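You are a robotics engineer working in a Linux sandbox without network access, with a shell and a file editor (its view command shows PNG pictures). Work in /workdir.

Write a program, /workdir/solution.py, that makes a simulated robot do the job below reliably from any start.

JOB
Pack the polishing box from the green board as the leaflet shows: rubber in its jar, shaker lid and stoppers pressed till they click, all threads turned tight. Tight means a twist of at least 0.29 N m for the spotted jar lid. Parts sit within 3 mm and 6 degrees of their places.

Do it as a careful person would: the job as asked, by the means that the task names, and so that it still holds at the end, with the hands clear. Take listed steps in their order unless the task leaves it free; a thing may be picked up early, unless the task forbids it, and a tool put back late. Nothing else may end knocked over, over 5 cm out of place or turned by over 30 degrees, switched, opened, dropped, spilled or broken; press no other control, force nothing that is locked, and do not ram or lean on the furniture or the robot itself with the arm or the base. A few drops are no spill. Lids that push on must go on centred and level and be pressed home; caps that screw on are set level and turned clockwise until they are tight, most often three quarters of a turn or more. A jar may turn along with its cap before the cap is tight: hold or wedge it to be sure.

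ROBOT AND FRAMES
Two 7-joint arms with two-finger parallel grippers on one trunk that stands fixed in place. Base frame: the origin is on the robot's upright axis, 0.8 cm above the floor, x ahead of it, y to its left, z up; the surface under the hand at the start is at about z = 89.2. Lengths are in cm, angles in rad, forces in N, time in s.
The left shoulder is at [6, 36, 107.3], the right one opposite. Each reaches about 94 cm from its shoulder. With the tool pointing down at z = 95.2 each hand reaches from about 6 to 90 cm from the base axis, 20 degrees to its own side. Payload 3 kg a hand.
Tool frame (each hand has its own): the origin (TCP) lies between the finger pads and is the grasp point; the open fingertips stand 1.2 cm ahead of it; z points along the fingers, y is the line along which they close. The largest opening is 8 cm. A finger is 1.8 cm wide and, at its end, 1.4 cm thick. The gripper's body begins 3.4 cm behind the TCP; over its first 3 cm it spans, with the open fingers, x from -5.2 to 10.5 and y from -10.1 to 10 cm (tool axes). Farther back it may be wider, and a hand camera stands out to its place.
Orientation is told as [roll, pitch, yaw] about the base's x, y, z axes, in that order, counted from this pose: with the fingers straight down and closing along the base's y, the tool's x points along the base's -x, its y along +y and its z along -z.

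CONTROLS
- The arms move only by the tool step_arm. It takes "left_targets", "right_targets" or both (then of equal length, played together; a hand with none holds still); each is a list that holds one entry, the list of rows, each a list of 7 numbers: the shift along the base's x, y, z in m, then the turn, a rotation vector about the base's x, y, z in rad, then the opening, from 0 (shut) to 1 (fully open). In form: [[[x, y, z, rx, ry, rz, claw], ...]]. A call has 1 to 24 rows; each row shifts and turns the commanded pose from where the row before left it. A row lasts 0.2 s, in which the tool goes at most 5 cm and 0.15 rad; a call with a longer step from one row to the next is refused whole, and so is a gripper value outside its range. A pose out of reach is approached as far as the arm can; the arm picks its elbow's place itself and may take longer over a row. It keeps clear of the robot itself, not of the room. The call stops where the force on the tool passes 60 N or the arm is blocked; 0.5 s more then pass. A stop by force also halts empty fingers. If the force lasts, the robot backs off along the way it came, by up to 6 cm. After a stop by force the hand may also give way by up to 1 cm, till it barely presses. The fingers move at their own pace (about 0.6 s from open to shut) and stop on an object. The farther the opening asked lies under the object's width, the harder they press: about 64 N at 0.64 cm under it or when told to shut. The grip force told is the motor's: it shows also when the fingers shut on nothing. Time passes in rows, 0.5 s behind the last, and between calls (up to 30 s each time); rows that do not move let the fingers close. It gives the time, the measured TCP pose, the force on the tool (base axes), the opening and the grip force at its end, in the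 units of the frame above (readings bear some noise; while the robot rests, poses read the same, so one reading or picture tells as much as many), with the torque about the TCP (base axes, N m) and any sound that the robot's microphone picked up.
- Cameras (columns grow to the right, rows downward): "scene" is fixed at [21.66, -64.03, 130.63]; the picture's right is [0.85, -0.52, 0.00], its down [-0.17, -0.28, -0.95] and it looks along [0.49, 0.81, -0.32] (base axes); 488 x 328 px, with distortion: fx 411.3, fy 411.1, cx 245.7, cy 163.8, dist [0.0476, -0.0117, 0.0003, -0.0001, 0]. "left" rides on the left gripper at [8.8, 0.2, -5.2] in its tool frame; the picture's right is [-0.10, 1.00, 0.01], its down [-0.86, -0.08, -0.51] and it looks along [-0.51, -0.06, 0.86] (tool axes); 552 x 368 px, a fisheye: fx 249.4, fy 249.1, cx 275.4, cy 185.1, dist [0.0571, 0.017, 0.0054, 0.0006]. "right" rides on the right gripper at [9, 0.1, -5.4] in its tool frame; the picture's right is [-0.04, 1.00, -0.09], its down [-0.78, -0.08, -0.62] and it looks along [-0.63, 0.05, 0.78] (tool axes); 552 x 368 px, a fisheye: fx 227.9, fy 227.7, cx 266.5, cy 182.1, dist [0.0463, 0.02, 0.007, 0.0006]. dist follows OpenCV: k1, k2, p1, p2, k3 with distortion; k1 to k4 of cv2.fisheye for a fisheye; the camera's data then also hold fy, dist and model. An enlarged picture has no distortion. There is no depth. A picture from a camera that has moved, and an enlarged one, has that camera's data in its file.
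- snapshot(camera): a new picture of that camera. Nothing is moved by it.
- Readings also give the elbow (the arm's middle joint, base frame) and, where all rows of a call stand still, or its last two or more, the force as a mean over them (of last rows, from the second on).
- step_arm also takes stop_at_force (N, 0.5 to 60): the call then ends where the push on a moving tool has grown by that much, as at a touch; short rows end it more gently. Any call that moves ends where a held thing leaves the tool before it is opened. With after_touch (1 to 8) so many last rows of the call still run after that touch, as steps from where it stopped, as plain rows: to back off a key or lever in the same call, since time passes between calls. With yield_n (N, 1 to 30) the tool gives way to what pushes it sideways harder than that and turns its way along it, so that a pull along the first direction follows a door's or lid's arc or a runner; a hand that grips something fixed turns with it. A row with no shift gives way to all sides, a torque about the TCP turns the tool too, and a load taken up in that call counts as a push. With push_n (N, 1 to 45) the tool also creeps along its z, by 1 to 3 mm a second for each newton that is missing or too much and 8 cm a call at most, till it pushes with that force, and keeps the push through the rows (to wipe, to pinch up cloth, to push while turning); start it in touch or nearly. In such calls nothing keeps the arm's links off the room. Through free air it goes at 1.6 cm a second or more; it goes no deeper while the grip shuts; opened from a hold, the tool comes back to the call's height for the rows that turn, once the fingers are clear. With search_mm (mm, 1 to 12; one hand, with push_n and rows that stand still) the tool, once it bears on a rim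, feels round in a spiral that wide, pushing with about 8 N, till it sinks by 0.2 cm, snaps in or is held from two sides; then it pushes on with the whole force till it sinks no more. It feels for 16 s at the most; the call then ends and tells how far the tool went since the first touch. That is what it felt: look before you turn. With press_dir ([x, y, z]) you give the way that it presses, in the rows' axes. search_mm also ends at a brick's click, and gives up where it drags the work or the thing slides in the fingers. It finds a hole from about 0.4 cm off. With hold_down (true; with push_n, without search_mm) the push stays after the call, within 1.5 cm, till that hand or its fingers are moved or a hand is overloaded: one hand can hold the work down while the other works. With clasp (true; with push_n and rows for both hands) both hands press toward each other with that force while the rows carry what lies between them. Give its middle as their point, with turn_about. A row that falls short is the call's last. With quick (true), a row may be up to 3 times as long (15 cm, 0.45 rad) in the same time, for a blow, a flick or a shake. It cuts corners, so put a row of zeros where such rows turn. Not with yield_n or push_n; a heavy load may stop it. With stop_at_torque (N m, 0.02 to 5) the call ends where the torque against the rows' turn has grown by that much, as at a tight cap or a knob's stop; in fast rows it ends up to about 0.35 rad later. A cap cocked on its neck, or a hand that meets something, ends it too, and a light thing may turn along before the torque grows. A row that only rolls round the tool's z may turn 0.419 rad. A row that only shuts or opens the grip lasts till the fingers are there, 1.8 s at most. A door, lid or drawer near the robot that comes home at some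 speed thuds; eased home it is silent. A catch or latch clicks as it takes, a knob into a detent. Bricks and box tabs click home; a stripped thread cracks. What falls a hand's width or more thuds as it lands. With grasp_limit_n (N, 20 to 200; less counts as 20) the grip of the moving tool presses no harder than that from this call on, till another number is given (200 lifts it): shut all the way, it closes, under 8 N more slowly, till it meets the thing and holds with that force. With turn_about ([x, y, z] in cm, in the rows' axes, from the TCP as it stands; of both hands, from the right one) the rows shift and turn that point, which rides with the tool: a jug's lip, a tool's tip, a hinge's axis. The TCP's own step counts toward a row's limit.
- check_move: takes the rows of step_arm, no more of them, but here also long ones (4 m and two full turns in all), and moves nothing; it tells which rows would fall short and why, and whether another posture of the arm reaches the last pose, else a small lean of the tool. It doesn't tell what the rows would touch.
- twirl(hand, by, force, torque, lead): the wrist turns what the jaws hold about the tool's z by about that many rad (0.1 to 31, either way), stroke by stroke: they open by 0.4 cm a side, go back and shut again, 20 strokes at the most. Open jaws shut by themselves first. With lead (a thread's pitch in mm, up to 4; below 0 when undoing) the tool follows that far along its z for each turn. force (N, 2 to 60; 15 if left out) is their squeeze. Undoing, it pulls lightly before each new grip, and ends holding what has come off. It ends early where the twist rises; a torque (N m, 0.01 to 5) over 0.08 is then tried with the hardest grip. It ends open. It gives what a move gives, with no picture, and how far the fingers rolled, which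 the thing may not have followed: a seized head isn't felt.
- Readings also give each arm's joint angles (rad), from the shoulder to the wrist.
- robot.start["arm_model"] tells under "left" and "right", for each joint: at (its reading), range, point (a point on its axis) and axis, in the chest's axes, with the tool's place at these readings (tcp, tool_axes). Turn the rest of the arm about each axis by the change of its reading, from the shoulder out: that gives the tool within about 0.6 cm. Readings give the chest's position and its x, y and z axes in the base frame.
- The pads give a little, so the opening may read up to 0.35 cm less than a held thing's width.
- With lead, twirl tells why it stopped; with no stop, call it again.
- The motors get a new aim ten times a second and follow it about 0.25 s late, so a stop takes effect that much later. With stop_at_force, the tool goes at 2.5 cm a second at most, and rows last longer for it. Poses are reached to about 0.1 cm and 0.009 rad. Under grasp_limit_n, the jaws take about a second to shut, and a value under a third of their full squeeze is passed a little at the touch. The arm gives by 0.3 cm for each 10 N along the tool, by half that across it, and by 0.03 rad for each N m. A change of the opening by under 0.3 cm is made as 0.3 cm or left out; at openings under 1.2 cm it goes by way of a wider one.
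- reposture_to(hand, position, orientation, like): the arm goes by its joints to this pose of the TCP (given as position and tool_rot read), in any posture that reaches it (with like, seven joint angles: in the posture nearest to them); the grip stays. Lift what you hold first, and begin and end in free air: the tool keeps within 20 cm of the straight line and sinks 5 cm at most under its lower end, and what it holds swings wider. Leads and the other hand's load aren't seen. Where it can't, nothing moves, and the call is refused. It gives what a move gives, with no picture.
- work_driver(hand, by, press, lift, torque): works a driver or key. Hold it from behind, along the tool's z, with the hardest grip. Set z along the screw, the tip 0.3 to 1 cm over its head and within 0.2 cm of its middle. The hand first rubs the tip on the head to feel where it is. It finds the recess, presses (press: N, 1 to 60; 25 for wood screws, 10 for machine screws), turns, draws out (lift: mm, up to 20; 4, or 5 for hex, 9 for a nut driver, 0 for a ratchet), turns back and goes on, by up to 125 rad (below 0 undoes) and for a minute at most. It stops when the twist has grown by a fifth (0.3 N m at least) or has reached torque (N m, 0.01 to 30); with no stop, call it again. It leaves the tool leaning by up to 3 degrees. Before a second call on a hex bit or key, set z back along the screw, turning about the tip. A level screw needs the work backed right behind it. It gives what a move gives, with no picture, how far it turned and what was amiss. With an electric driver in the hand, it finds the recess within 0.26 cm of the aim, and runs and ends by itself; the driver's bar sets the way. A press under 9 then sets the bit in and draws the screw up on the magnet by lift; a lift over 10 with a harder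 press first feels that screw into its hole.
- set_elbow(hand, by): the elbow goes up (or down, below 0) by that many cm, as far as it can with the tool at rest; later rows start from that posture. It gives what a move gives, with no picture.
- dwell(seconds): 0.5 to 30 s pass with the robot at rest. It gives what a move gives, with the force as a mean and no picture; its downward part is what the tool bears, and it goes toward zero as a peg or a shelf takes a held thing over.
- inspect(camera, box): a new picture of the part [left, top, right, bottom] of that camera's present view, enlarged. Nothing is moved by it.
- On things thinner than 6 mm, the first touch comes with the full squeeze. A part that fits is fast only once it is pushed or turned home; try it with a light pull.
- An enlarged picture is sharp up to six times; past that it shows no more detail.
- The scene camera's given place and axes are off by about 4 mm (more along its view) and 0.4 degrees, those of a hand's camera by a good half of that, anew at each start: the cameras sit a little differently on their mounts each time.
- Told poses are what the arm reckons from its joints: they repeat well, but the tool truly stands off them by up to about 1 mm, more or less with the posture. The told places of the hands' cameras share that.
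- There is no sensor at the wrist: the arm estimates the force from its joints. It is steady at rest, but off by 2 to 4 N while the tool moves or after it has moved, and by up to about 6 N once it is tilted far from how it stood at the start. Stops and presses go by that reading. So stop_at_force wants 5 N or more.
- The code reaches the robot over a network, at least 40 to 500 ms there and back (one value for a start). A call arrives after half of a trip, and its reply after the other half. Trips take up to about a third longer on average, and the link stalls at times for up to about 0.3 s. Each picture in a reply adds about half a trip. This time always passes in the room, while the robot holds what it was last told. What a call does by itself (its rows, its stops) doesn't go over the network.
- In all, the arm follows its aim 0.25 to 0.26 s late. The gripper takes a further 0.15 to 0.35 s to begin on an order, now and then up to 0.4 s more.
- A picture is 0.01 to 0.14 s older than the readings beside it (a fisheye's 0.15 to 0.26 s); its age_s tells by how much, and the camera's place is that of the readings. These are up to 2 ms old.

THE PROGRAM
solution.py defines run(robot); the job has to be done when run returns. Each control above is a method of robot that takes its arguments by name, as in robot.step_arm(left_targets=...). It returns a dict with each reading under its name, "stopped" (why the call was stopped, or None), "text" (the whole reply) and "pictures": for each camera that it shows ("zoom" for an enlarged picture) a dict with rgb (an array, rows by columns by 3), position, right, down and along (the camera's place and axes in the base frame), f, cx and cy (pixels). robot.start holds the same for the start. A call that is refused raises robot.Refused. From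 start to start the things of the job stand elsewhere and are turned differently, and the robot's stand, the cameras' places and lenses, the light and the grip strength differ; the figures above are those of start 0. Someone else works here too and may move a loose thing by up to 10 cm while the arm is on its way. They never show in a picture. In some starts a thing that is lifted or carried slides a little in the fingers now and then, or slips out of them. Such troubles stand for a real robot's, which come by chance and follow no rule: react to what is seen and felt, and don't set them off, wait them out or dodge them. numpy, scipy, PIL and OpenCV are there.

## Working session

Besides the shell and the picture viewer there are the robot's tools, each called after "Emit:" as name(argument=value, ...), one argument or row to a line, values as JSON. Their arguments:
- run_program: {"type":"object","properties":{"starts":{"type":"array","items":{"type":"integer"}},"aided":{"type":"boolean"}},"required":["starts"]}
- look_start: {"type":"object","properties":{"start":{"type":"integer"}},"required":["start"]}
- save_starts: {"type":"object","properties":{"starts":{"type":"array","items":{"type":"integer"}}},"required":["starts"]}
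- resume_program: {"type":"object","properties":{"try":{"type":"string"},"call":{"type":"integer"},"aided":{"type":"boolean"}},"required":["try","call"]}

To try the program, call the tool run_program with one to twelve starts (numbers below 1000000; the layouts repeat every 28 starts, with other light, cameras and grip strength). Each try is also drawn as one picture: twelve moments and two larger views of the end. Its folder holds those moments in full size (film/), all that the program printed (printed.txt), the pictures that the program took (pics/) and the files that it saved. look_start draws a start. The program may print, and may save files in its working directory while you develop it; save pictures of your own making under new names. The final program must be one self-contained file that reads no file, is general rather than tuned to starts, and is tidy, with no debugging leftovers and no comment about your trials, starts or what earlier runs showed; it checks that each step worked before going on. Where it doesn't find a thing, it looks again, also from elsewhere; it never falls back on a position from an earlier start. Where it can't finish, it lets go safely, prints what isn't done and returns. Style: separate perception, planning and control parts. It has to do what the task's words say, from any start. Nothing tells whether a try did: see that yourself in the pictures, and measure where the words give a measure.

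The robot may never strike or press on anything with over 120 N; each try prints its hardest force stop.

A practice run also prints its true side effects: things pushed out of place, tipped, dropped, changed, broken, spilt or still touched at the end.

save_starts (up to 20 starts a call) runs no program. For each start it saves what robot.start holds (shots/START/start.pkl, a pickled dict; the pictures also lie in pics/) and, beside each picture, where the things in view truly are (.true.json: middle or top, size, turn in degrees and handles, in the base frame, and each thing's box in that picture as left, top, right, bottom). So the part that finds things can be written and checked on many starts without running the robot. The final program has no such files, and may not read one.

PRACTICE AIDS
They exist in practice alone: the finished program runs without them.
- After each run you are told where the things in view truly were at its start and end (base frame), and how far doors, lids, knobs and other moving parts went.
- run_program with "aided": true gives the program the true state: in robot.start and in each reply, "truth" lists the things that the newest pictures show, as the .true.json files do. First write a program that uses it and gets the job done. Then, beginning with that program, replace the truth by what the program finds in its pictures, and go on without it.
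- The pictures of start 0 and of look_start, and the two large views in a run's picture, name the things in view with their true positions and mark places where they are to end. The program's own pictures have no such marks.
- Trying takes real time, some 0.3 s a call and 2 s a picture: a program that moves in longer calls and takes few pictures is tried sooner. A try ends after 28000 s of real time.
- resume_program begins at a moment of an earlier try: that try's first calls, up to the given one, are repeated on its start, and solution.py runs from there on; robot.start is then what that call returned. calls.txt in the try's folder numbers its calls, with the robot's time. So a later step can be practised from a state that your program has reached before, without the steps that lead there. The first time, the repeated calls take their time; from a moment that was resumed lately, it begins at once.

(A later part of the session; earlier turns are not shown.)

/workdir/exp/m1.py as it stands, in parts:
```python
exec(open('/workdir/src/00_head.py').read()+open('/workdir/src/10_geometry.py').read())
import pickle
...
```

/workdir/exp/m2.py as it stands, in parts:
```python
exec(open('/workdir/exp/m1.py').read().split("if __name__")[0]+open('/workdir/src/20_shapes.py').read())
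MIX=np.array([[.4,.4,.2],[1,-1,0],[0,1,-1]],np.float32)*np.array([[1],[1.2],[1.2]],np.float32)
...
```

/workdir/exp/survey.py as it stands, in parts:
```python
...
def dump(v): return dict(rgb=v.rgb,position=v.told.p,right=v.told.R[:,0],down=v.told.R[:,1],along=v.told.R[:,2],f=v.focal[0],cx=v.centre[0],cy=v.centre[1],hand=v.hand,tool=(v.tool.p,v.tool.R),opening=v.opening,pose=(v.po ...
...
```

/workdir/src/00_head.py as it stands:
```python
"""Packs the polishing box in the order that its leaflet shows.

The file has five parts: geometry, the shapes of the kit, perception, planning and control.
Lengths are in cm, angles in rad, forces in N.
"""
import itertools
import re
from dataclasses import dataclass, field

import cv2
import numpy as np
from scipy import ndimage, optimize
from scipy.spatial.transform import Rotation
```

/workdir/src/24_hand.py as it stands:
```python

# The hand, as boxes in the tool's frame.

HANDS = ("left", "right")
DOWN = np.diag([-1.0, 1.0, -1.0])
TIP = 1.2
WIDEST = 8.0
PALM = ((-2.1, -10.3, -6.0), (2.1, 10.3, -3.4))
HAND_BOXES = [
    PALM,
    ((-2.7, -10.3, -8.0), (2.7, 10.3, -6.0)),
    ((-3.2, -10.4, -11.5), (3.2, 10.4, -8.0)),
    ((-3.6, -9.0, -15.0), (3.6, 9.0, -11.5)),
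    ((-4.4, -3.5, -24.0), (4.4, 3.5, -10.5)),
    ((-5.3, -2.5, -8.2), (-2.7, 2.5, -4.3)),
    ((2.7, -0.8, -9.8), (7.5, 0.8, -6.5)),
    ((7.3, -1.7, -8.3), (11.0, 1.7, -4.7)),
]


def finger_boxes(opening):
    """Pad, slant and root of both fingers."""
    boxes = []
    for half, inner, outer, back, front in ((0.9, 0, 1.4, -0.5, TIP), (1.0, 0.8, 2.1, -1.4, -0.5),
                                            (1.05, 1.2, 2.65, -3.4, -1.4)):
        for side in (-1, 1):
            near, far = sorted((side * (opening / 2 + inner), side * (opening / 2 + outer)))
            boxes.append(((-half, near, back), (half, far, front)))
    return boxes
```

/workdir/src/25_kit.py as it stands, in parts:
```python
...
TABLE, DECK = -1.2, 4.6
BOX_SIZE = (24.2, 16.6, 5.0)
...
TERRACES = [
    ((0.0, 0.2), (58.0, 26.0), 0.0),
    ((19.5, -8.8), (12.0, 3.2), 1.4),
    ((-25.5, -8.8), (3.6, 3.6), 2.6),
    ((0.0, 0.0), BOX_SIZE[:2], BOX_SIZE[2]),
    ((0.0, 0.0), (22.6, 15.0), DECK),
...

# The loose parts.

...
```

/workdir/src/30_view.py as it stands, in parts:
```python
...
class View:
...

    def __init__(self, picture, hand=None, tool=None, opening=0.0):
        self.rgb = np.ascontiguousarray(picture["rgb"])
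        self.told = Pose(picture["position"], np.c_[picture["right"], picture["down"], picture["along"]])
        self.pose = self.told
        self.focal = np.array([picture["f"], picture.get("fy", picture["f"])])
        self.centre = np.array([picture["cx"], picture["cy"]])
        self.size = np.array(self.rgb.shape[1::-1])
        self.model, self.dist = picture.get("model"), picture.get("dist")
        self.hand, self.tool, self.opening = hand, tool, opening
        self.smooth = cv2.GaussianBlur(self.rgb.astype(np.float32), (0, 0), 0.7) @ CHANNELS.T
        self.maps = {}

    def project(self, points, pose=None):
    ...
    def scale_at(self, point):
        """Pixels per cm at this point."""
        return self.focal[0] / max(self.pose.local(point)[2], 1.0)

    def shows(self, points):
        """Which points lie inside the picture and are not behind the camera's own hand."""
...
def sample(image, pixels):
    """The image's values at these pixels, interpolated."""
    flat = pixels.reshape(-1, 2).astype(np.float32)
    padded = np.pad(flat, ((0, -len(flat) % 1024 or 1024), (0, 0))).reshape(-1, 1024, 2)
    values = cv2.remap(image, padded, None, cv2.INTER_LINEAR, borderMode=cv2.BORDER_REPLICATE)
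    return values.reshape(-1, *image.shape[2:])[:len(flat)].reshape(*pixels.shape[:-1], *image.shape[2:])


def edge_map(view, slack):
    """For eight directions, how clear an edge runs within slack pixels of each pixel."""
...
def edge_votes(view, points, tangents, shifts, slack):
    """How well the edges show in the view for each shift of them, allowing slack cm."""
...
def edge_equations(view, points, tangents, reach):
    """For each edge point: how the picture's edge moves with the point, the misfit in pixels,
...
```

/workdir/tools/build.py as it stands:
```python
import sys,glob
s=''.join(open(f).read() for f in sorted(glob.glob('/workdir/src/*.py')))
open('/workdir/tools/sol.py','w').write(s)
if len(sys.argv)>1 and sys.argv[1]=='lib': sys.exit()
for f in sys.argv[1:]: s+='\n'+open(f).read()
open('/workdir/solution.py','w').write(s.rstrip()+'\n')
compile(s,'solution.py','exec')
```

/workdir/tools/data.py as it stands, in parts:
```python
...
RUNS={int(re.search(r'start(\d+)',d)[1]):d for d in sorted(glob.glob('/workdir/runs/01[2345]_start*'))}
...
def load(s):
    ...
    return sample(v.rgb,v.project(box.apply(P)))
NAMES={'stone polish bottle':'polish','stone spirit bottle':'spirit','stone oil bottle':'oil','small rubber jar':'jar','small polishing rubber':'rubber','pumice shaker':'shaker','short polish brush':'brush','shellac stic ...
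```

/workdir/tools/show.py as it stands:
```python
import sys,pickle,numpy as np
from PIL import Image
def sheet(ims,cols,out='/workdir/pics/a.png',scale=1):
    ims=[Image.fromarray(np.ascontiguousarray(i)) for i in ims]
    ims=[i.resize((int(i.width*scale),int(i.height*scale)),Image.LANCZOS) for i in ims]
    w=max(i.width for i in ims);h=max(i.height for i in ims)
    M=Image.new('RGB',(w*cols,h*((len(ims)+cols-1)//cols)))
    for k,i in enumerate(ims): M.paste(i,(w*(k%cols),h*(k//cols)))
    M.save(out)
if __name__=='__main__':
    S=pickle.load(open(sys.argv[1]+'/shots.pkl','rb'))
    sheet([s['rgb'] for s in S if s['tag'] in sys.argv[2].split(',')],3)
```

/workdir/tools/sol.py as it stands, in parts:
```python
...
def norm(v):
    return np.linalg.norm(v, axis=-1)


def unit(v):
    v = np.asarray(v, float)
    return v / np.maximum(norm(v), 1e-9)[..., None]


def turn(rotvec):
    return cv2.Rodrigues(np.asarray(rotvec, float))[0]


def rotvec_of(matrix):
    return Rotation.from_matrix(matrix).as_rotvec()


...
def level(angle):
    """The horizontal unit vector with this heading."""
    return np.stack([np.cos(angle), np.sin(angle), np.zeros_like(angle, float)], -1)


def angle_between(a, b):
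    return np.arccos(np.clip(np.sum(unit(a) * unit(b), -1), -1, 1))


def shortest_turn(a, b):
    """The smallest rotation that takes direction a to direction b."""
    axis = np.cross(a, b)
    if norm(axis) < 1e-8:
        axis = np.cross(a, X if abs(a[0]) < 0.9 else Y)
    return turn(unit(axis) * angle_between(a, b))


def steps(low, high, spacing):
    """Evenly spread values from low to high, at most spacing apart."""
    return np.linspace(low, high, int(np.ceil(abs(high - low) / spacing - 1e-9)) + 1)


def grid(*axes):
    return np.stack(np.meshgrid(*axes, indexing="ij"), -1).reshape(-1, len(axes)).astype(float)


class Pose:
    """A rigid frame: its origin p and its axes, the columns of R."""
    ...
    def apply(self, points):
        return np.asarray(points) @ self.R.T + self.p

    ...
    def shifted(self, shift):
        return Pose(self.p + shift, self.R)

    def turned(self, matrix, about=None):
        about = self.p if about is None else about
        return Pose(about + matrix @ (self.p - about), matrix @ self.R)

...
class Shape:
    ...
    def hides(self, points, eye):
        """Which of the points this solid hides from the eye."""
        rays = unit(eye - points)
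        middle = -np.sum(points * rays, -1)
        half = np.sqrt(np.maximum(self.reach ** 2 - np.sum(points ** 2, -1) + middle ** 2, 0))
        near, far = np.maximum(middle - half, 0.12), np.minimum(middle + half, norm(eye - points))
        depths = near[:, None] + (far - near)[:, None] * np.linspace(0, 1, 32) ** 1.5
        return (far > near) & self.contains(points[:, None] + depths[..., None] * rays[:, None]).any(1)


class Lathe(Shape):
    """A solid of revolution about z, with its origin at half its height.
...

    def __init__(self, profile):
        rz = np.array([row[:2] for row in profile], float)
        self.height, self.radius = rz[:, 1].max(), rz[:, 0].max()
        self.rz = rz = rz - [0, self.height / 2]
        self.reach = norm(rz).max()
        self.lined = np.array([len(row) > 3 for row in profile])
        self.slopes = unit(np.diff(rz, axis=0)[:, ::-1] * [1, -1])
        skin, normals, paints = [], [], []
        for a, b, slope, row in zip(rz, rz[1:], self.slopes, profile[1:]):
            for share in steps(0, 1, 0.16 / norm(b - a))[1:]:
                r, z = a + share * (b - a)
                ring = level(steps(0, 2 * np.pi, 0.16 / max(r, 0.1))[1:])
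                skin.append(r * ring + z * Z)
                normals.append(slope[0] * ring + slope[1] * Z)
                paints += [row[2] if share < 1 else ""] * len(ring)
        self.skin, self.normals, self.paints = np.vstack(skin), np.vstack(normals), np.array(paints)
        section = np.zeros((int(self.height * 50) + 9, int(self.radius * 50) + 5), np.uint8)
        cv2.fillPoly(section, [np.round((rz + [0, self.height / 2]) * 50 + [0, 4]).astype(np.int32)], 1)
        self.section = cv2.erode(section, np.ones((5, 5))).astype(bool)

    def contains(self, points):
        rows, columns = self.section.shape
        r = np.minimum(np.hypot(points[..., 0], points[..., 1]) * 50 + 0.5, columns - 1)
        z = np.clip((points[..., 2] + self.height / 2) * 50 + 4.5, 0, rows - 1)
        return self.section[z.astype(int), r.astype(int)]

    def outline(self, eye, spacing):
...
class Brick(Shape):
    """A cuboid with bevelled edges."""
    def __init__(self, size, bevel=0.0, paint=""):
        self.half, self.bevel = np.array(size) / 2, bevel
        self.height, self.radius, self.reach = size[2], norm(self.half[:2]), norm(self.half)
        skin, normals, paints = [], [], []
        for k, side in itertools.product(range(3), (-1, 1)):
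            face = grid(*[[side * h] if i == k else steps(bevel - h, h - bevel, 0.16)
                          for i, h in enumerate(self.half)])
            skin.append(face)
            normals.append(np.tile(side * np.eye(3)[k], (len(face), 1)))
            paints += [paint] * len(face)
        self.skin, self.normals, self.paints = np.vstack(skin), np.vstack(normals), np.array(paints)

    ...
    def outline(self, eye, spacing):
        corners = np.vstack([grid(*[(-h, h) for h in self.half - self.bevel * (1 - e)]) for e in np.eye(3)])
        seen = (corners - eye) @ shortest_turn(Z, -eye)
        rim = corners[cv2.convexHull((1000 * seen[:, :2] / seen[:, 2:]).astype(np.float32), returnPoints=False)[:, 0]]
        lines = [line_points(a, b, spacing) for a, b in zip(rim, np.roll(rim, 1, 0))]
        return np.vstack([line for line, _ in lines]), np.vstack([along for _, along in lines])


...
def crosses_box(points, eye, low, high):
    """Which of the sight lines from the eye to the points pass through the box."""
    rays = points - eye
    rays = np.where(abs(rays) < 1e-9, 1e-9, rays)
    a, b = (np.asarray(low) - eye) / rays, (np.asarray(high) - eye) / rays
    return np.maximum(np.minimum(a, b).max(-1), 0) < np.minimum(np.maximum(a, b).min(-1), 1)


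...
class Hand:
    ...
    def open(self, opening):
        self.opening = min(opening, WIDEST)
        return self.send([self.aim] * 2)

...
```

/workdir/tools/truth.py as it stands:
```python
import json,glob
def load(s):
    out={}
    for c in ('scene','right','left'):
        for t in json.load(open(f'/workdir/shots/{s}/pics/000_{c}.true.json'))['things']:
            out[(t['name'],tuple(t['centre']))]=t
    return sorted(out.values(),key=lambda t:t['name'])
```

View /workdir/pics/a.png

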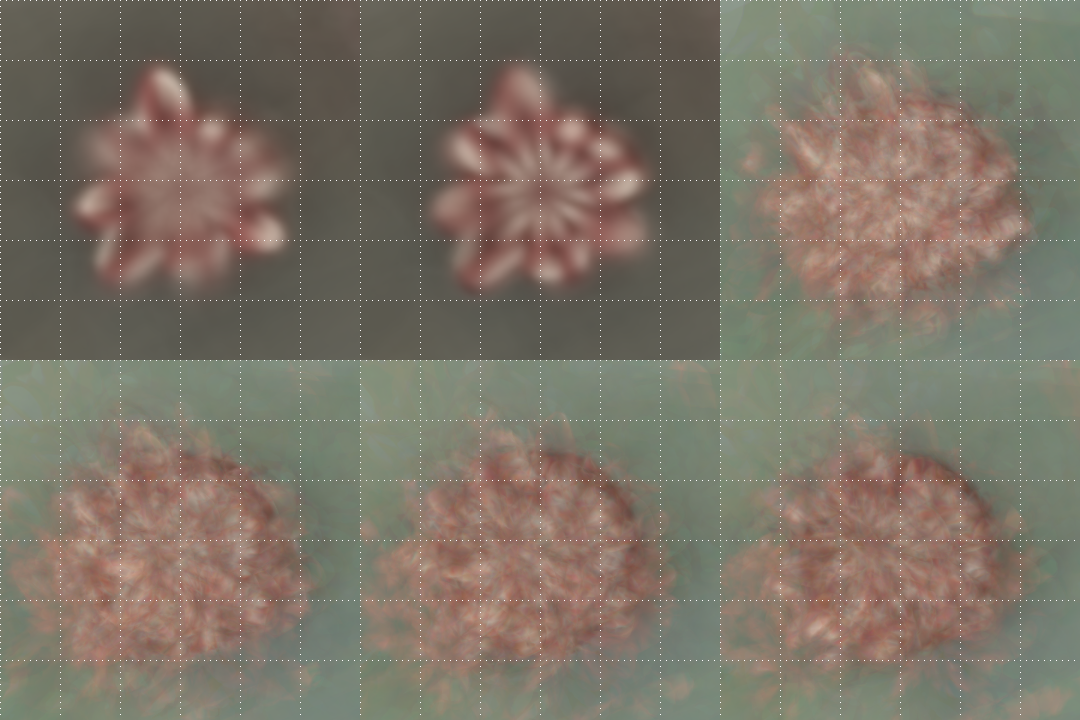

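```bash
cd /workdir && python3 - <<'E'
s=open('src/25_kit.py').read()
s=s[:s.index('# The loose parts.')]
s+='''# The loose parts. A part's own z points up when it is packed. Paints are ranges of hue
# (degrees), saturation and brightness.

LINE = True
PAINTS = {
    "amber": ((18, 38), (0.62, 1.0), (140, 255)),
    "black": ((0, 360), (0.0, 0.15), (15, 72)),
    "blue": ((205, 245), (0.45, 1.0), (50, 255)),
    "brass": ((20, 45), (0.5, 1.0), (35, 150)),
    "bristle": ((5, 38), (0.22, 0.48), (30, 85)),
    "brown": ((5, 26), (0.48, 0.8), (55, 185)),
    "cloth": ((-20, 40), (0.1, 0.5), (10, 50)),
    "cork": ((22, 40), (0.34, 0.55), (85, 240)),
    "cream": ((10, 80), (0.04, 0.3), (140, 255)),
    "frill": ((-10, 28), (0.22, 0.6), (70, 220)),
    "handle": ((5, 26), (0.6, 1.0), (55, 220)),
    "red": ((-32, 6), (0.45, 1.0), (70, 255)),
    "tin": ((0, 360), (0.0, 0.14), (95, 255)),
    "yellow": ((28, 56), (0.5, 1.0), (55, 255)),
}


@dataclass
class Grasp:
    """The tool's pose in a part's frame, the width between the pads and how poor the hold is."""
    tool: Pose
    width: float
    cost: float


@dataclass
class Band:
    """A stretch of even width that the pads can close on, along y, with z as its length.

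    span, and the heights that the pads' middle may take, count from the part's foot. The pads
    may also stand aside by the offsets; flat is the half width of a level face.
    """
    width: float
    span: tuple
    heights: tuple
    offsets: tuple = (0.0,)
    flat: float = 0.0
    cost: float = 0.0
    frame: Pose = None


class Kind:
    """One sort of part: its solid, what shows of it, how it can lie and how it can be held."""

    def __init__(self, name, shape, bands, tilts=(0, 90), look=None):
        self.name, self.shape, self.bands, self.look = name, shape, bands, look or shape
        self.rests = [turn(np.radians(tilt) * X) for tilt in tilts]

    @cached_property
    def grasps(self):
        grasps, skin = [], self.shape.skin[::5]
        for band in self.bands:
            frame = band.frame or Pose(-self.shape.height / 2 * Z)
            face = grid(steps(-band.flat, band.flat, 0.1), [0], steps(*band.span, 0.05))
            boxes = np.array(HAND_BOXES + finger_boxes(band.width + 0.2)) + 0.07 * np.array([[-1], [1]])
            for height, offset, pitch in itertools.product(band.heights, band.offsets, np.radians(np.arange(-180, 180, 7.5))):
                axes = turn(pitch * Y) @ DOWN
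                tool = Pose(height * Z + np.copysign(offset, pitch) * X - PAD_MIDDLE * axes[:, 2], axes)
                touched = face[(abs(tool.local(face) - PAD_MIDDLE * Z) < PAD_HALF).all(1)]
                contact = min(norm(np.ptp(touched, axis=0)), 1.7) if len(touched) else 0
                points = (frame * tool).local(skin)[:, None]
                if contact > 0.5 and not ((points > boxes[:, 0]) & (points < boxes[:, 1])).all(-1).any():
                    grasps.append(Grasp(frame * tool, band.width, band.cost + 0.8 / contact + 0.4 * offset))
        return grasps


def bottle(name, r, paint):
    return Kind(name, Lathe([(0, 0), (r - 0.17, 0, paint), (r, 0.17, paint), (r, 2.4, paint), (r, 6.0, ""),
                             (r, 6.4, paint), (0.95, 8.0, paint), (0.95, 8.5, paint), (1.03, 8.6, paint),
                             (1.03, 9.8, paint), (0.58, 9.8, paint, LINE), (0.58, 8.2, ""), (0, 8.2, "")]),
                [Band(2.06, (8.6, 9.8), (9.2, 9.45)), Band(2 * r, (0.2, 6.4), (5.6, 6.2), cost=0.2)])


def lid(name, r, height, paint, heights):
    return Kind(name, Lathe([(0, height - 0.15), (r - 0.2, height - 0.15, paint), (r - 0.2, 0, paint, LINE), (r, 0, paint),
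                             (r, height - 0.12, paint), (r - 0.12, height, paint), (0, height, paint)]),
                [Band(2 * r, (0, height), heights)], tilts=(0, 180, 90))


JAR = Kind("jar", Lathe([(0, 0), (2.9, 0, ""), (2.9, 3.6, ""), (2.5, 5.0, ""), (2.8, 5.35, ""), (2.5, 5.5, ""),
                         (2.5, 6.8, ""), (0, 6.8, "")]),
           [Band(5.0, (5.6, 6.8), (6.6, 6.9)), Band(5.8, (0.2, 3.6), (2.8,), cost=0.5)],
           look=Lathe([(2.5, 5.3), (2.82, 5.3, "red"), (2.82, 5.4, "red"), (2.5, 5.5, "red"), (2.5, 5.25, "red"),
                       (2.6, 5.25, "")], height=6.8))
RUBBER = Kind("rubber", Lathe([(0, 0), (1.5, 0, ""), (1.65, 1.0, ""), (1.38, 2.8, ""), (1.38, 5.4, ""), (0, 5.4, "")]),
              [Band(2.76, (3.0, 5.4), (5.3, 5.6))],
              look=Lathe([(0, 0), (1.45, 0, "cloth"), (1.62, 0.3, "cloth"), (1.65, 1.2, "cloth"), (1.45, 2.4, "cloth"),
                          (1.0, 3.9, "cloth"), (1.55, 4.8, "frill"), (1.55, 5.1, "frill"), (0, 4.9, "frill")], height=5.4))
JAR_LID = lid("spotted jar lid", 2.8, 1.4, "red", (1.1, 1.3, 1.5))
SHAKER = Kind("shaker", Lathe([(0, 0), (1.75, 0, "tin"), (1.75, 0.3, ""), (1.75, 3.4, "yellow"), (1.75, 3.7, "tin"),
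                               (1.57, 3.7, "tin"), (1.57, 4.3, "tin"), (1.5, 4.4, "tin"), (0, 4.4, "tin")]),
              [Band(3.5, (0, 3.7), (3.4, 3.75))], tilts=(0, 90))
SHAKER_LID = lid("shaker lid", 1.85, 1.1, "tin", (1.05, 1.25, 1.42))
STICK = Kind("shellac stick", Brick((1.3, 1.3, 6.0), 0.05, "amber"),
             [Band(1.3, (0, 6), (5.0, 5.5, 5.9), (0.0, 0.4, 0.8), 0.65),
              Band(6.0, (-0.65, 0.65), (0.4, 0.8), flat=0.65, frame=Pose(R=turn(np.pi / 2 * X)))], tilts=(90, 0))
BLOCK = Kind("cork block", Brick((6.6, 2.6, 4.4), 0.2, "cork"),
             [Band(2.6, (0.2, 4.2), (3.5, 3.8, 4.1), (0.0, 2.0), 3.1),
              Band(6.6, (0.2, 4.2), (3.8, 4.15), (0.0, 0.3), 1.1, 0.4, Pose(-2.2 * Z, turn(np.pi / 2 * Z))),
              Band(4.4, (-1.1, 1.1), (0.3,), (0.0, 2.0), 3.1, 0.4, Pose(R=turn(np.pi / 2 * X)))])
BLOCK.rests.append(turn(np.pi / 2 * Y))
POLISH = bottle("polish bottle", 2.3, "brown")
SPIRIT = bottle("spirit bottle", 2.0, "blue")
OIL = bottle("oil bottle", 1.7, "cream")
STOPPER = Kind("stopper", Lathe([(0, 0), (0.43, 0, "cork"), (0.55, 0.15, "cork"), (0.55, 1.0, "cork", LINE),
                                 (1.05, 1.0, "black"), (1.05, 2.05, "black"), (0.9, 2.2, "black"), (0, 2.2, "black")]),
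               [Band(2.1, (1.0, 2.15), (0.75, 1.1, 1.6, 2.05, 2.3), (0.0, 0.4))], tilts=(0, 180, 90, 60))
BRUSH = Kind("brush", Lathe([(0, 0), (0.42, 0, "handle"), (0.45, 3.8, "handle"), (0.65, 5.5, "handle"),
                             (0.65, 8.3, "handle"), (0.68, 8.35, ""), (0.68, 9.5, "brass"), (0.9, 10.7, "bristle"),
                             (0.3, 12.4, "bristle"), (0, 12.4, "bristle")]),
             [Band(1.33, (5.5, 9.5), (6.6, 7.6, 8.4, 8.85), (0.0, 0.4, 0.8))])
'''
open('src/25_kit.py','w').write(s)
s=open('src/00_head.py').read().replace("field\n","field\nfrom functools import cached_property\n"); open('src/00_head.py','w').write(s)
s=open('src/24_hand.py').read().replace("WIDEST = 8.0\n","WIDEST = 8.0\nPAD_MIDDLE, PAD_HALF = 0.35, (0.9, 1.0, 0.85)\n"); open('src/24_hand.py','w').write(s)
s=open('src/20_shapes.py').read()
s=s.replace("""    def __init__(self, profile):
        rz = np.array([row[:2] for row in profile], float)
        self.height, self.radius = rz[:, 1].max(), rz[:, 0].max()""","""    def __init__(self, profile, height=None):
        rz = np.array([row[:2] for row in profile], float)
        self.height, self.radius = height or rz[:, 1].max(), rz[:, 0].max()
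        self.symmetries = np.array([turn(angle * Z) for angle in np.radians(np.arange(0, 360, 10))])""")
s=s.replace("""        return (far > near) & self.contains(points[:, None] + depths[..., None] * rays[:, None]).any(1)
""","""        hidden = far > near
        hidden[hidden] = self.contains(points[hidden, None] + depths[hidden, :, None] * rays[hidden, None]).any(1)
        return hidden

    def lift(self, axes):
        \"\"\"How far the origin lies above the lowest point when the solid has these axes.\"\"\"
        return -(self.skin @ axes[2]).min()

    @cached_property
    def dabs(self):
        \"\"\"An even choice of some two hundred painted points of the skin.\"\"\"
        painted = np.flatnonzero(self.paints != "")
        return painted[(np.arange(200) * 0.618034 % 1 * len(painted)).astype(int)]
""")
s=s.replace("""    def contains(self, points):
        rows, columns""","""    def aligned(self, axes, like):
        \"\"\"Of the axes that give the same solid as these, those nearest to like.\"\"\"
        return shortest_turn(like[:, 2], axes[:, 2]) @ like

    def contains(self, points):
        rows, columns""")
s=s.replace("""norm(self.half[:2]), norm(self.half)
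""","""norm(self.half[:2]), norm(self.half)
        self.symmetries = Rotation.create_group("D4" if size[0] == size[1] else "D2").as_matrix()
""")
s=s.replace("""    def contains(self, points):
        return (abs""","""    def aligned(self, axes, like):
        return max(axes @ self.symmetries, key=lambda other: np.sum(other * like))

    def contains(self, points):
        return (abs""")
s=s.replace("""            for share in steps(0, 1, 0.16 / norm(b - a))[1:]:""","""            for share in steps(0, 1, min(0.16 / norm(b - a), 0.5))[1:]:""")
open('src/20_shapes.py','w').write(s)
E
cat > src/28_scene.py <<'E'


@dataclass(eq=False)
class Part:
    kind: Kind
    pose: Pose = None
    packed: bool = False


class Scene:
    """What is known of the table: the box's pose, the parts, and points on other things."""

    def __init__(self):
        self.box = None
        self.parts = [Part(kind) for kind in (SPIRIT, OIL, POLISH, JAR_LID, BLOCK, STICK, SHAKER, JAR, SHAKER_LID, BRUSH,
                                              RUBBER, STOPPER, STOPPER, STOPPER)]
        self.clutter = np.zeros((0, 3))

    def others(self, *left_out):
        return [part for part in self.parts if part.pose is not None and part not in left_out]

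    def ground(self, points):
        """The height of the table, board or box under each point."""
        local = self.box.local(points)[..., :2]
        heights = np.full(local.shape[:-1], TABLE)
        for centre, size, top in TERRACES:
            heights[(abs(local - centre) < np.divide(size, 2)).all(-1)] = top
        return self.box.p[2] + heights

    def hides(self, points, eye, *left_out):
        """Which points the box or an opaque part hides from the eye."""
        half = np.array(BOX_SIZE) * [0.5, 0.5, 0]
        hidden = crosses_box(self.box.local(points), self.box.local(eye), -half, half + (DECK - 0.2) * Z)
        for part in self.others(*left_out):
            if part.kind is not JAR:
                hidden |= part.kind.shape.hides(part.pose.local(points), part.pose.local(eye))
        return hidden
E
cat > src/40_parts.py <<'E'


def paint_map(view, paint):
    """How well each pixel agrees with a paint, from 0 to 1."""
    if paint not in view.maps:
        hue, saturation, value = cv2.split(cv2.cvtColor(cv2.GaussianBlur(view.rgb.astype(np.float32), (0, 0), 0.8),
                                                        cv2.COLOR_RGB2HSV))
        hues, saturations, values = PAINTS[paint]
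        off_hue = np.maximum(abs((hue - np.mean(hues) + 180) % 360 - 180) - np.ptp(hues) / 2, 0)
        misfit = ((np.radians(off_hue) * saturation / 0.07) ** 2 + ((saturation - saturation.clip(*saturations)) / 0.08) ** 2
                  + (np.log((value + 1) / (value.clip(*values) + 1)) / 0.25) ** 2)
        view.maps[paint] = np.exp(-misfit).astype(np.float32)
        if paint == "frill":
            grain = 0.3 * view.focal[0] / view.distance
            light = np.log(view.smooth[..., 0] + 10)
            speckle = cv2.GaussianBlur(abs(light - cv2.GaussianBlur(light, (0, 0), grain)), (0, 0), grain)
            view.maps[paint] *= np.clip((speckle - 0.03) / 0.05, 0, 1)
    return view.maps[paint]


def paint_votes(view, shape, pose, shifts, hidden=None):
    """How well the shape's paints show in the view, for each shift of it."""
    eye = pose.local(view.pose.p)
    points, paints = shape.skin[shape.dabs], shape.paints[shape.dabs]
    facing = np.sum(unit(eye - points) * shape.normals[shape.dabs], -1)
    weights = np.maximum(facing - 0.2, 0) * ~shape.hides(points, eye)
    if hidden:
        weights *= view.shows(pose.apply(points)) & ~hidden(pose.apply(points), view.pose.p)
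    votes, shares = [np.full(len(shifts), 0.3)], [0.01]
    for paint in set(paints[weights > 0]):
        these = (paints == paint) & (weights > 0)
        found = sample(paint_map(view, paint), view.project(pose.apply(points[these]) + shifts[:, None]))
        votes.append(np.average(found, 1, weights[these]))
        shares.append(weights[these].sum() ** 0.7)
    return np.exp(np.average(np.log(np.array(votes) + 0.15), 0, shares)) - 0.15


def match(shape, pose, views, hidden):
    """How well the views show the shape's outline and paints at this pose, from 0 to 1."""
    scores, shares = [0.0], [0.02]
    for view in views:
        points, tangents, share = visible_outline(shape, pose, view, hidden)
        if len(points) > 5:
            edges = edge_equations(view, points, tangents, 1.5 + 0.12 * view.scale_at(pose.p))[2].mean()
            scores.append(edges * np.sqrt(max(paint_votes(view, shape, pose, np.zeros((1, 3)), hidden)[0], 0)))
            shares.append(share)
    return np.average(scores, weights=shares)


def visible_outline(shape, pose, view, hidden):
    """The points and tangents of the outline that the view can show, and their share of it."""
    points, tangents = shape.outline(pose.local(view.pose.p), 0.06 * shape.reach)
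    points = pose.apply(points)
    seen = view.shows(points) & ~hidden(points, view.pose.p)
    return points[seen], tangents[seen] @ pose.R.T, seen.sum() / max(len(seen), 1)


def fit_shape(shape, prior, views, hidden, spread, frame=np.eye(3), reaches=(0.5, 0.35, 0.25, 0.15, 0.1, 0.1)):
    """Fits the shape's outline to the views.

    spread tells how far it may be shifted and turned from the prior, along the frame's axes.
    """
    pose, axes = prior, np.kron(np.eye(2), frame)
    stiffness = axes / np.square(spread) @ axes.T
    for reach in reaches:
        system, pull = stiffness.copy(), stiffness @ np.r_[prior.p - pose.p, rotvec_of(prior.R @ pose.R.T)]
        for view in views:
            points, tangents, _ = visible_outline(shape, pose, view, hidden)
            if len(points) > 5:
                scale = view.scale_at(pose.p)
                slopes, misfit, weight = edge_equations(view, points, tangents, 1.2 + reach * scale)
                rows = np.c_[slopes, np.cross(points - pose.p, slopes)]
                weight = 0.2 * weight / (0.4 + 0.025 * scale) ** 2
                system, pull = system + rows.T * weight @ rows, pull + rows.T @ (weight * misfit)
        change = np.linalg.solve(system, pull)
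        pose = pose.turned(turn(change[3:])).shifted(change[:3])
    return pose


class Finder:
    """Finds one part in a set of views."""

    def __init__(self, scene, part, views):
        self.scene, self.part, self.views = scene, part, views
        self.kind, self.look = part.kind, part.kind.look

    def hidden(self, points, eye):
        return self.scene.hides(points, eye, self.part)

    def match(self, pose):
        return match(self.look, pose, self.views, self.hidden)

    def fit(self, pose, spread, **options):
        return fit_shape(self.look, pose, self.views, self.hidden, spread, **options)

    def search(self, centre, radius):
        """The best match within the radius and its pose."""
        spots = self.footings(centre, radius)
        best = 0.0, None
        for rest in self.kind.rests:
            guesses = sorted(self.guesses(rest, spots), key=lambda guess: -guess[0])
            poses = (pose for votes, pose in guesses if votes > 0.6 * guesses[0][0] and self.has_room(pose))
            for pose in itertools.islice(poses, 4):
                score, pose = self.refine(pose)
                if score > best[0] and self.has_room(pose):
                    best = score, pose
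        return best

    def footings(self, centre, radius):
        """Points that a part can stand on; near a step in the ground, on both of its levels."""
        spots = centre + grid(steps(-radius, radius, 0.35), steps(-radius, radius, 0.35), [0])
        around = self.scene.ground(spots[:, None] + 1.2 * level(np.arange(4) * np.pi / 2) @ self.scene.box.R.T)
        low, high = (np.c_[spots[:, :2], heights] for heights in (around.min(1), around.max(1)))
        return np.vstack([low, high[high[:, 2] > low[:, 2]]])

    def hints(self, centres):
        """How much of the part's paints, and of edges, the views show round each centre."""
        hints, seen = [], [view.shows(centres) for view in self.views]
        for view in self.views:
            blur = 0.4 * self.look.reach * view.focal[0] / view.distance
            paints = np.max([paint_map(view, paint) for paint in set(self.look.paints[self.look.dabs])], 0)
            marks = paints * edge_map(view, 3).max(0) / 255
            hints.append(sample(cv2.blur(cv2.blur(marks, (int(2 * blur) | 1,) * 2), (int(2 * blur) | 1,) * 2),
                                view.project(centres)))
        count = np.sum(seen, 0)
        return (np.sum(np.sqrt(np.maximum(hints, 0)) * seen, 0) / (count + 0.3)) ** 2 * (count >= min(2, len(seen)))

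    def guesses(self, rest, spots):
        """The best rough pose in each likely patch of the ground, with its votes."""
        centres = spots + self.kind.shape.lift(rest) * Z
        hints = self.hints(centres)
        if isinstance(self.look, Brick):
            headings = np.arange(12) * np.pi / 12
        else:
            headings = [0] if abs(rest[2, 2]) > 0.99 else steps(0, 2 * np.pi, min(1.2 / self.look.reach, 0.5))[1:]
        least = 0.3 * hints.max()
        for _ in range(40 if len(headings) == 1 else 12):
            peak = centres[hints.argmax()]
            if hints.max() <= least:
                break
            patch = (abs(centres - peak) < 2.2).all(1) & (hints > least)
            hints[patch] = 0
            shifts = centres[patch] - peak
            poses = [Pose(peak, turn(heading * Z) @ rest) for heading in headings]
            votes = np.array([self.votes(pose, shifts) for pose in poses])
            which, shift = np.unravel_index(votes.argmax(), votes.shape)
            yield votes.max(), poses[which].shifted(shifts[shift])

    def votes(self, pose, shifts):
        votes = []
        for view in self.views:
            if view.shows(pose.p):
                points, tangents = self.look.outline(pose.local(view.pose.p), 0.14 * self.look.reach)
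                votes.append(edge_votes(view, pose.apply(points), tangents @ pose.R.T, shifts, 0.25)
                             * np.sqrt(paint_votes(view, self.look, pose, shifts).clip(0)))
        return np.sum(votes, 0) / (len(votes) + 0.3)

    def refine(self, pose):
        """The match and exact pose near this one: lying flat, or aslant if that fits clearly better."""
        free = self.fit(pose, (1, 1, 0.6, 0.25, 0.25, 0.25), reaches=(0.6, 0.5, 0.4, 0.3, 0.2, 0.15, 0.1))
        flat = self.fit(self.laid_flat(free), (1, 1, 0.03, 0.002, 0.002, 0.25), reaches=(0.3, 0.2, 0.1, 0.1))
        on_step = np.ptp(self.scene.ground(free.apply(self.kind.shape.skin[::20]))) > 0.1
        free_match, flat_match = self.match(free), self.match(flat)
        return (free_match, free) if free_match > flat_match * (1.12 if on_step else 1.5) else (flat_match, flat)

    def laid_flat(self, pose):
        """The nearest pose in which the part rests on level ground."""
        shape, up = self.kind.shape, pose.R[2]
        if isinstance(shape, Brick):
            ups = np.vstack([np.eye(3), -np.eye(3)])
        else:
            ups = np.array([rest[2, 2] * Z + norm(rest[2, :2]) * unit(up * [1, 1, 0]) for rest in self.kind.rests])
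        axes = shortest_turn(pose.R @ ups[(ups @ up).argmax()], Z) @ pose.R
        heights = np.unique(self.scene.ground(pose.apply(shape.skin[::20]))) + shape.lift(axes)
        return Pose([*pose.p[:2], heights[abs(heights - pose.p[2]).argmin()]], axes)

    def has_room(self, pose):
        """Whether the part can lie so without reaching into the box or another part."""
        points = pose.apply(0.8 * self.kind.shape.skin[::20])
        taken = points[:, 2] < self.scene.ground(points) - (2.8 if self.kind is BRUSH else 1.2)
        for other in self.scene.others(self.part):
            if (self.kind, other.kind) != (RUBBER, JAR):
                taken |= other.kind.shape.contains(other.pose.local(points))
        return taken.mean() < 0.08
E
python3 - <<'E'
s=open('/workdir/src/30_view.py').read()
s=s.replace("tool=None, opening=0.0):","tool=None, opening=0.0, distance=42.0):").replace("self.hand, self.tool, self.opening = hand, tool, opening","self.hand, self.tool, self.opening, self.distance = hand, tool, opening, distance")
open('/workdir/src/30_view.py','w').write(s)
E
cat > exp/det.py <<'E'
import sys,time; sys.path.insert(0,'tools')
from data import *
cv2.setNumThreads(1)
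def draw(v,sc,k=2):
    im=cv2.resize(v.rgb,None,fx=k,fy=k,interpolation=cv2.INTER_CUBIC)
    for p in sc.others():
        P,_=p.kind.look.outline(p.pose.local(v.pose.p),.25)
        for u in v.project(p.pose.apply(P)): cv2.circle(im,tuple(np.round((u+.5)*k-.5).astype(int).tolist()),1,(0,255,0),-1)
    return im
def one(s):
    V,box,T=load(s); sc=Scene(); sc.box=box; sv=[v for v in V if v.tag=='survey']; out=f'{s}:'; t0=time.time()
    for p in sc.parts:
        key={'jar':'small rubber jar','rubber':'small polishing rubber','shaker':'pumice shaker'}.get(p.kind.name,p.kind.name)
        ts=[t for t in T if key in t['name']]; R=[]
        for sd,vs in ((-1,sv[:3]),(1,sv[3:])):
            R.append(Finder(sc,p,vs).search(box.apply([-sd*26,sd*2,0]),27))
        R.sort(key=lambda r:-r[0]); score,p.pose=R[0]
        nm=p.kind.name.replace('spotted ','').replace(' bottle','').replace('shellac ','').replace('cork ','')
        if p.pose is None: out+=f' !!{nm} none'; continue
        t=min(ts,key=lambda t:norm(p.pose.p-t['centre'])); e=norm(p.pose.p-t['centre']); tl=np.degrees(angle_between(p.pose.axis,Z)); dt=abs(tl-t['tilt'])
        if isinstance(p.kind.shape,Brick): dt=min(dt,abs(180-tl-t['tilt']))
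        bad=e>.33 or dt>7
        out+=f" {nm[:7]} {score:.2f}/{R[1][0]:.2f}".replace('0.','.')+(f" !!e{e:.2f} t{tl:.0f}/{t['tilt']}" if bad else '')
    pickle.dump([(p.pose.p,p.pose.R) if p.pose else None for p in sc.parts],open(RUNS[s]+'/det.pkl','wb'))
    sheet([draw(v,sc) for v in sv],3,f'pics/d{s}.png',.6)
    return out+f' {time.time()-t0:.0f}s'
if __name__=='__main__':
    from multiprocessing import Pool
    with Pool(2) as P:
        for o in P.imap(one,[int(a) for a in sys.argv[1:]] or sorted(RUNS)): print(o,flush=True)
E
python3 tools/build.py lib; export OMP_NUM_THREADS=1 OPENBLAS_NUM_THREADS=1; python3 exp/det.py 28 1 4 7
```

```text
28: spirit .70/.00 oil .78/.25 polish .59/.38 jar lid .78/.12 block .43/.36 !!e11.56 t5/90 stick .73/.31 !!e17.31 t90/90 shaker .56/.21 jar .83/.12 shaker  .58/.35 brush .62/.18 rubber .37/.18 stopper .83/.27 stopper .59/.27 stopper .52/.27 98s
1: spirit .68/.00 oil .71/.30 polish .62/.25 jar lid .70/.00 block .34/.26 !!e12.70 t4/90 stick .61/.18 shaker .64/.13 jar .36/.00 !!e14.79 t90/0 shaker  .55/.39 !!e17.74 t90/0 brush .32/.24 !!e1.19 t0/0 rubber .37/.19 stopper .74/.29 stopper .62/.29 stopper .56/.29 88s
4: spirit .79/.01 oil .77/.24 polish .64/.24 jar lid .57/.39 block .71/.30 stick .77/.16 shaker .56/.16 jar .82/.27 shaker  .58/.50 brush .60/.29 rubber .30/.20 !!e20.30 t0/88 stopper .55/.27 stopper .41/.27 stopper .29/.27 !!e0.61 t160/92 97s
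7: spirit .61/.01 oil .62/.35 polish .54/.24 jar lid .65/.12 block .77/.31 stick .65/.39 !!e9.30 t84/90 shaker .61/.21 jar .42/.15 !!e11.10 t90/0 shaker  .67/.37 brush .30/.27 !!e36.72 t91/0 rubber .44/.22 stopper .65/.21 stopper .64/.21 stopper .53/.21 89s
```

View /workdir/pics/d1.png

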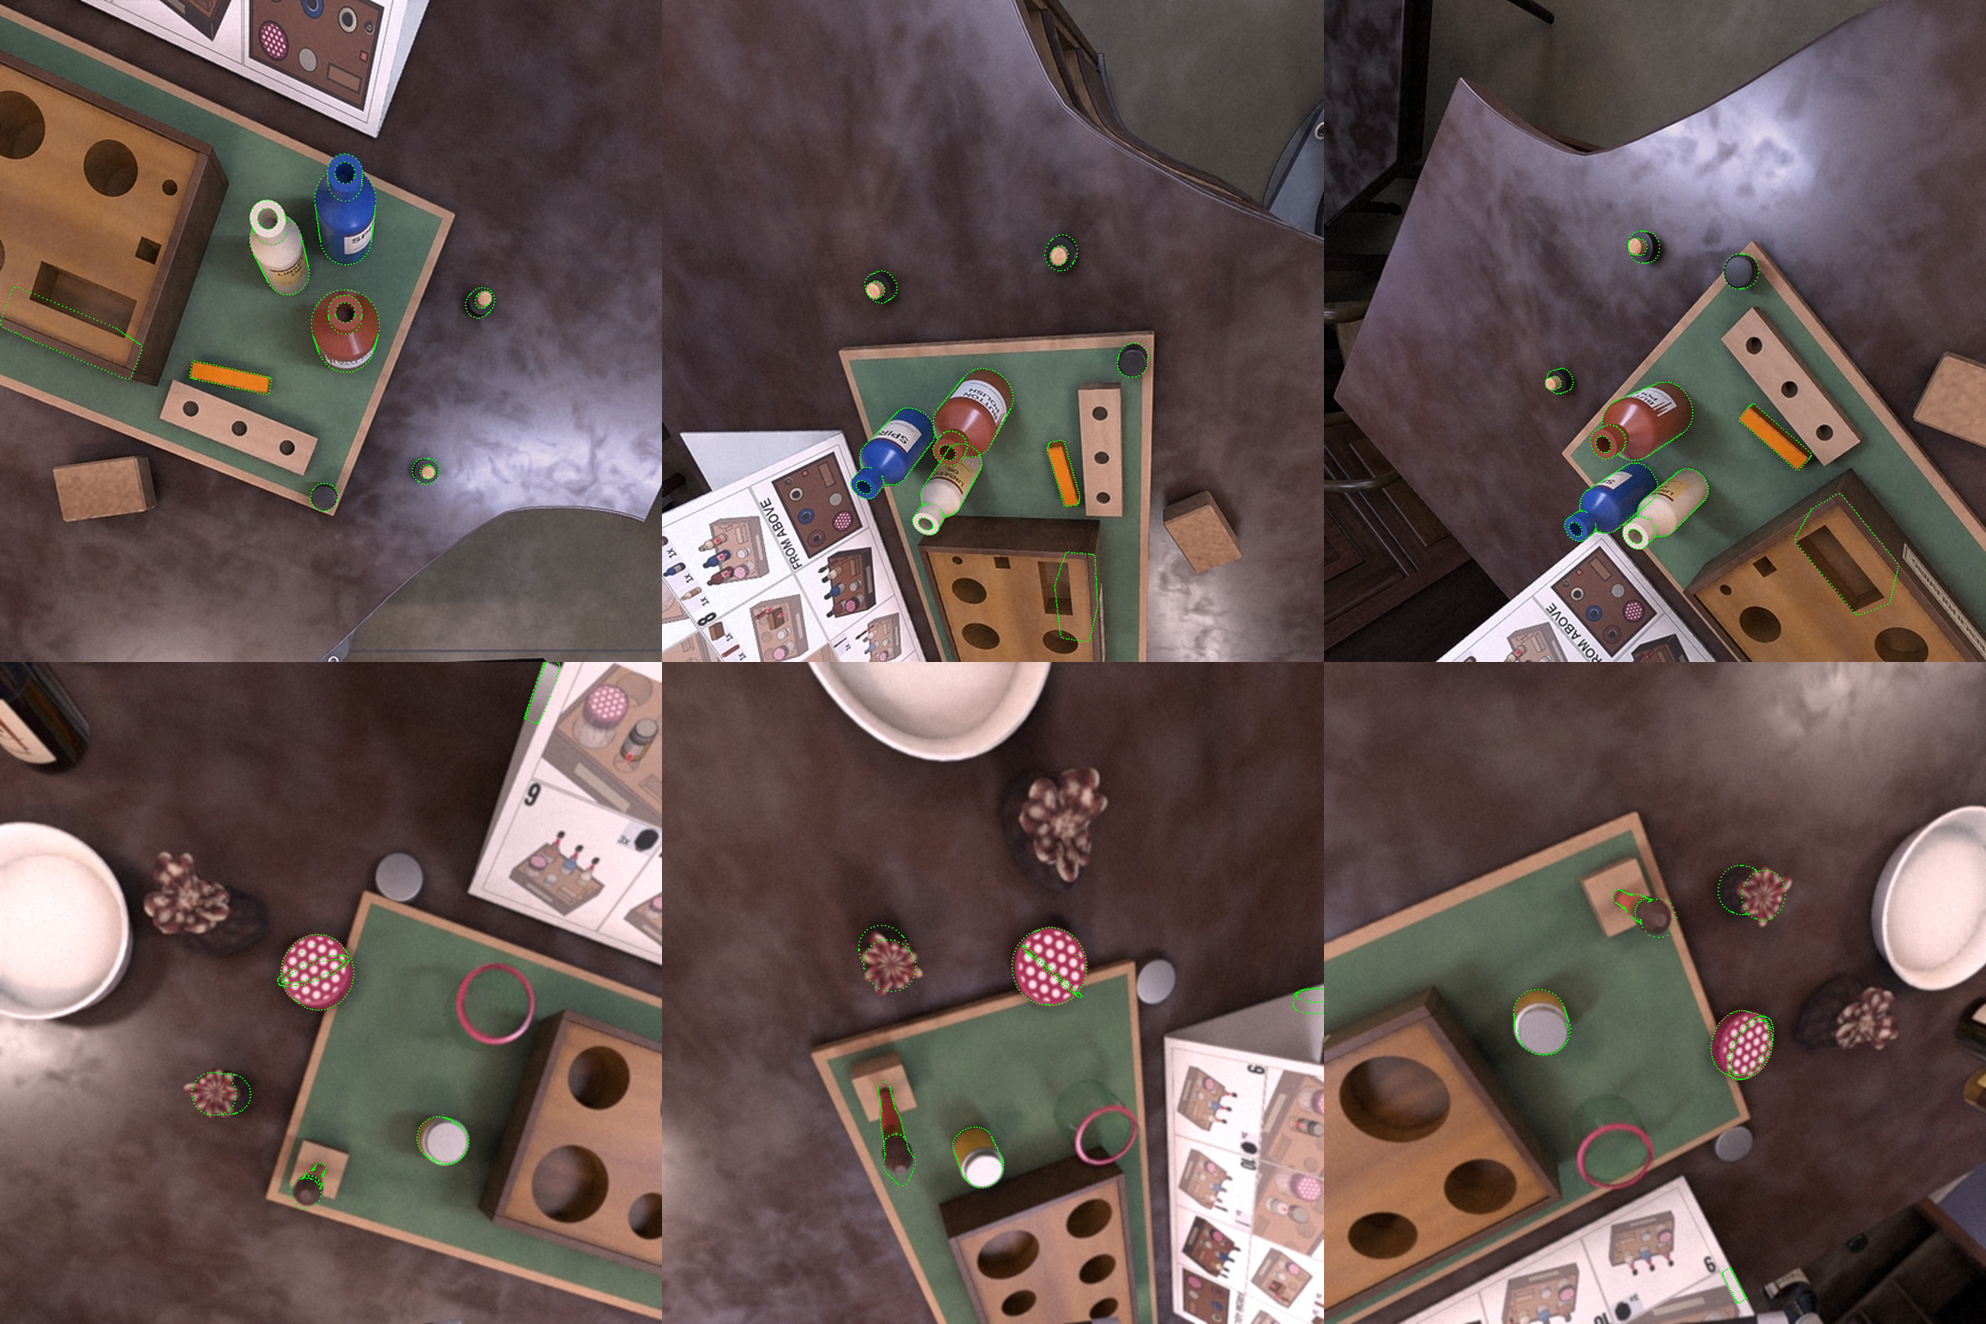

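```bash
cd /workdir && python3 - <<'E'
import sys; sys.path.insert(0,'tools')
from data import *
import truth
print([t for s in (11,17,19) for t in truth.load(s) if 'leaf' in t['name']][:1])
ims=[]
for s in (1,17,7):
    V,box,T=load(s); v=[v for v in V if v.tag=='leaflet'][0]
    for t in T:
        if t['name'] not in NAMES and 'bo' not in t['name']: print(s,t['name'],box.local(t['centre']).round(1),t.get('size'))
    ims.append(v.rgb)
V,box,T=load(17); ims+=[v.rgb for v in V if v.tag=='wide'][12:15]
sheet(ims,3)
E
```

```text
[{'name': 'leaflet', 'centre': [86.3, -0.5, 102.5], 'size': [42.0, 19.3, 26.5], 'yaw': -103.0, 'tilt': 0, 'foot_top_z': [89.2, 115.8], 'box': [-34, 200, 238, 429]}]
1 checked polishing rubber [-39.2   7.3   1.1] None
1 lid [-55.   16.6  12.9] [3.2, 3.2, 2.1]
17 checked polishing rubber [-39.3   7.1   1. ] None
17 polish dish [-53.8   4.7   0.4] [12.7, 12.4, 3.3]
7 checked polishing rubber [-39.3   6.7   1. ] None
7 lid [-54.3  18.1  12.9] [3.2, 3.2, 2.1]
```

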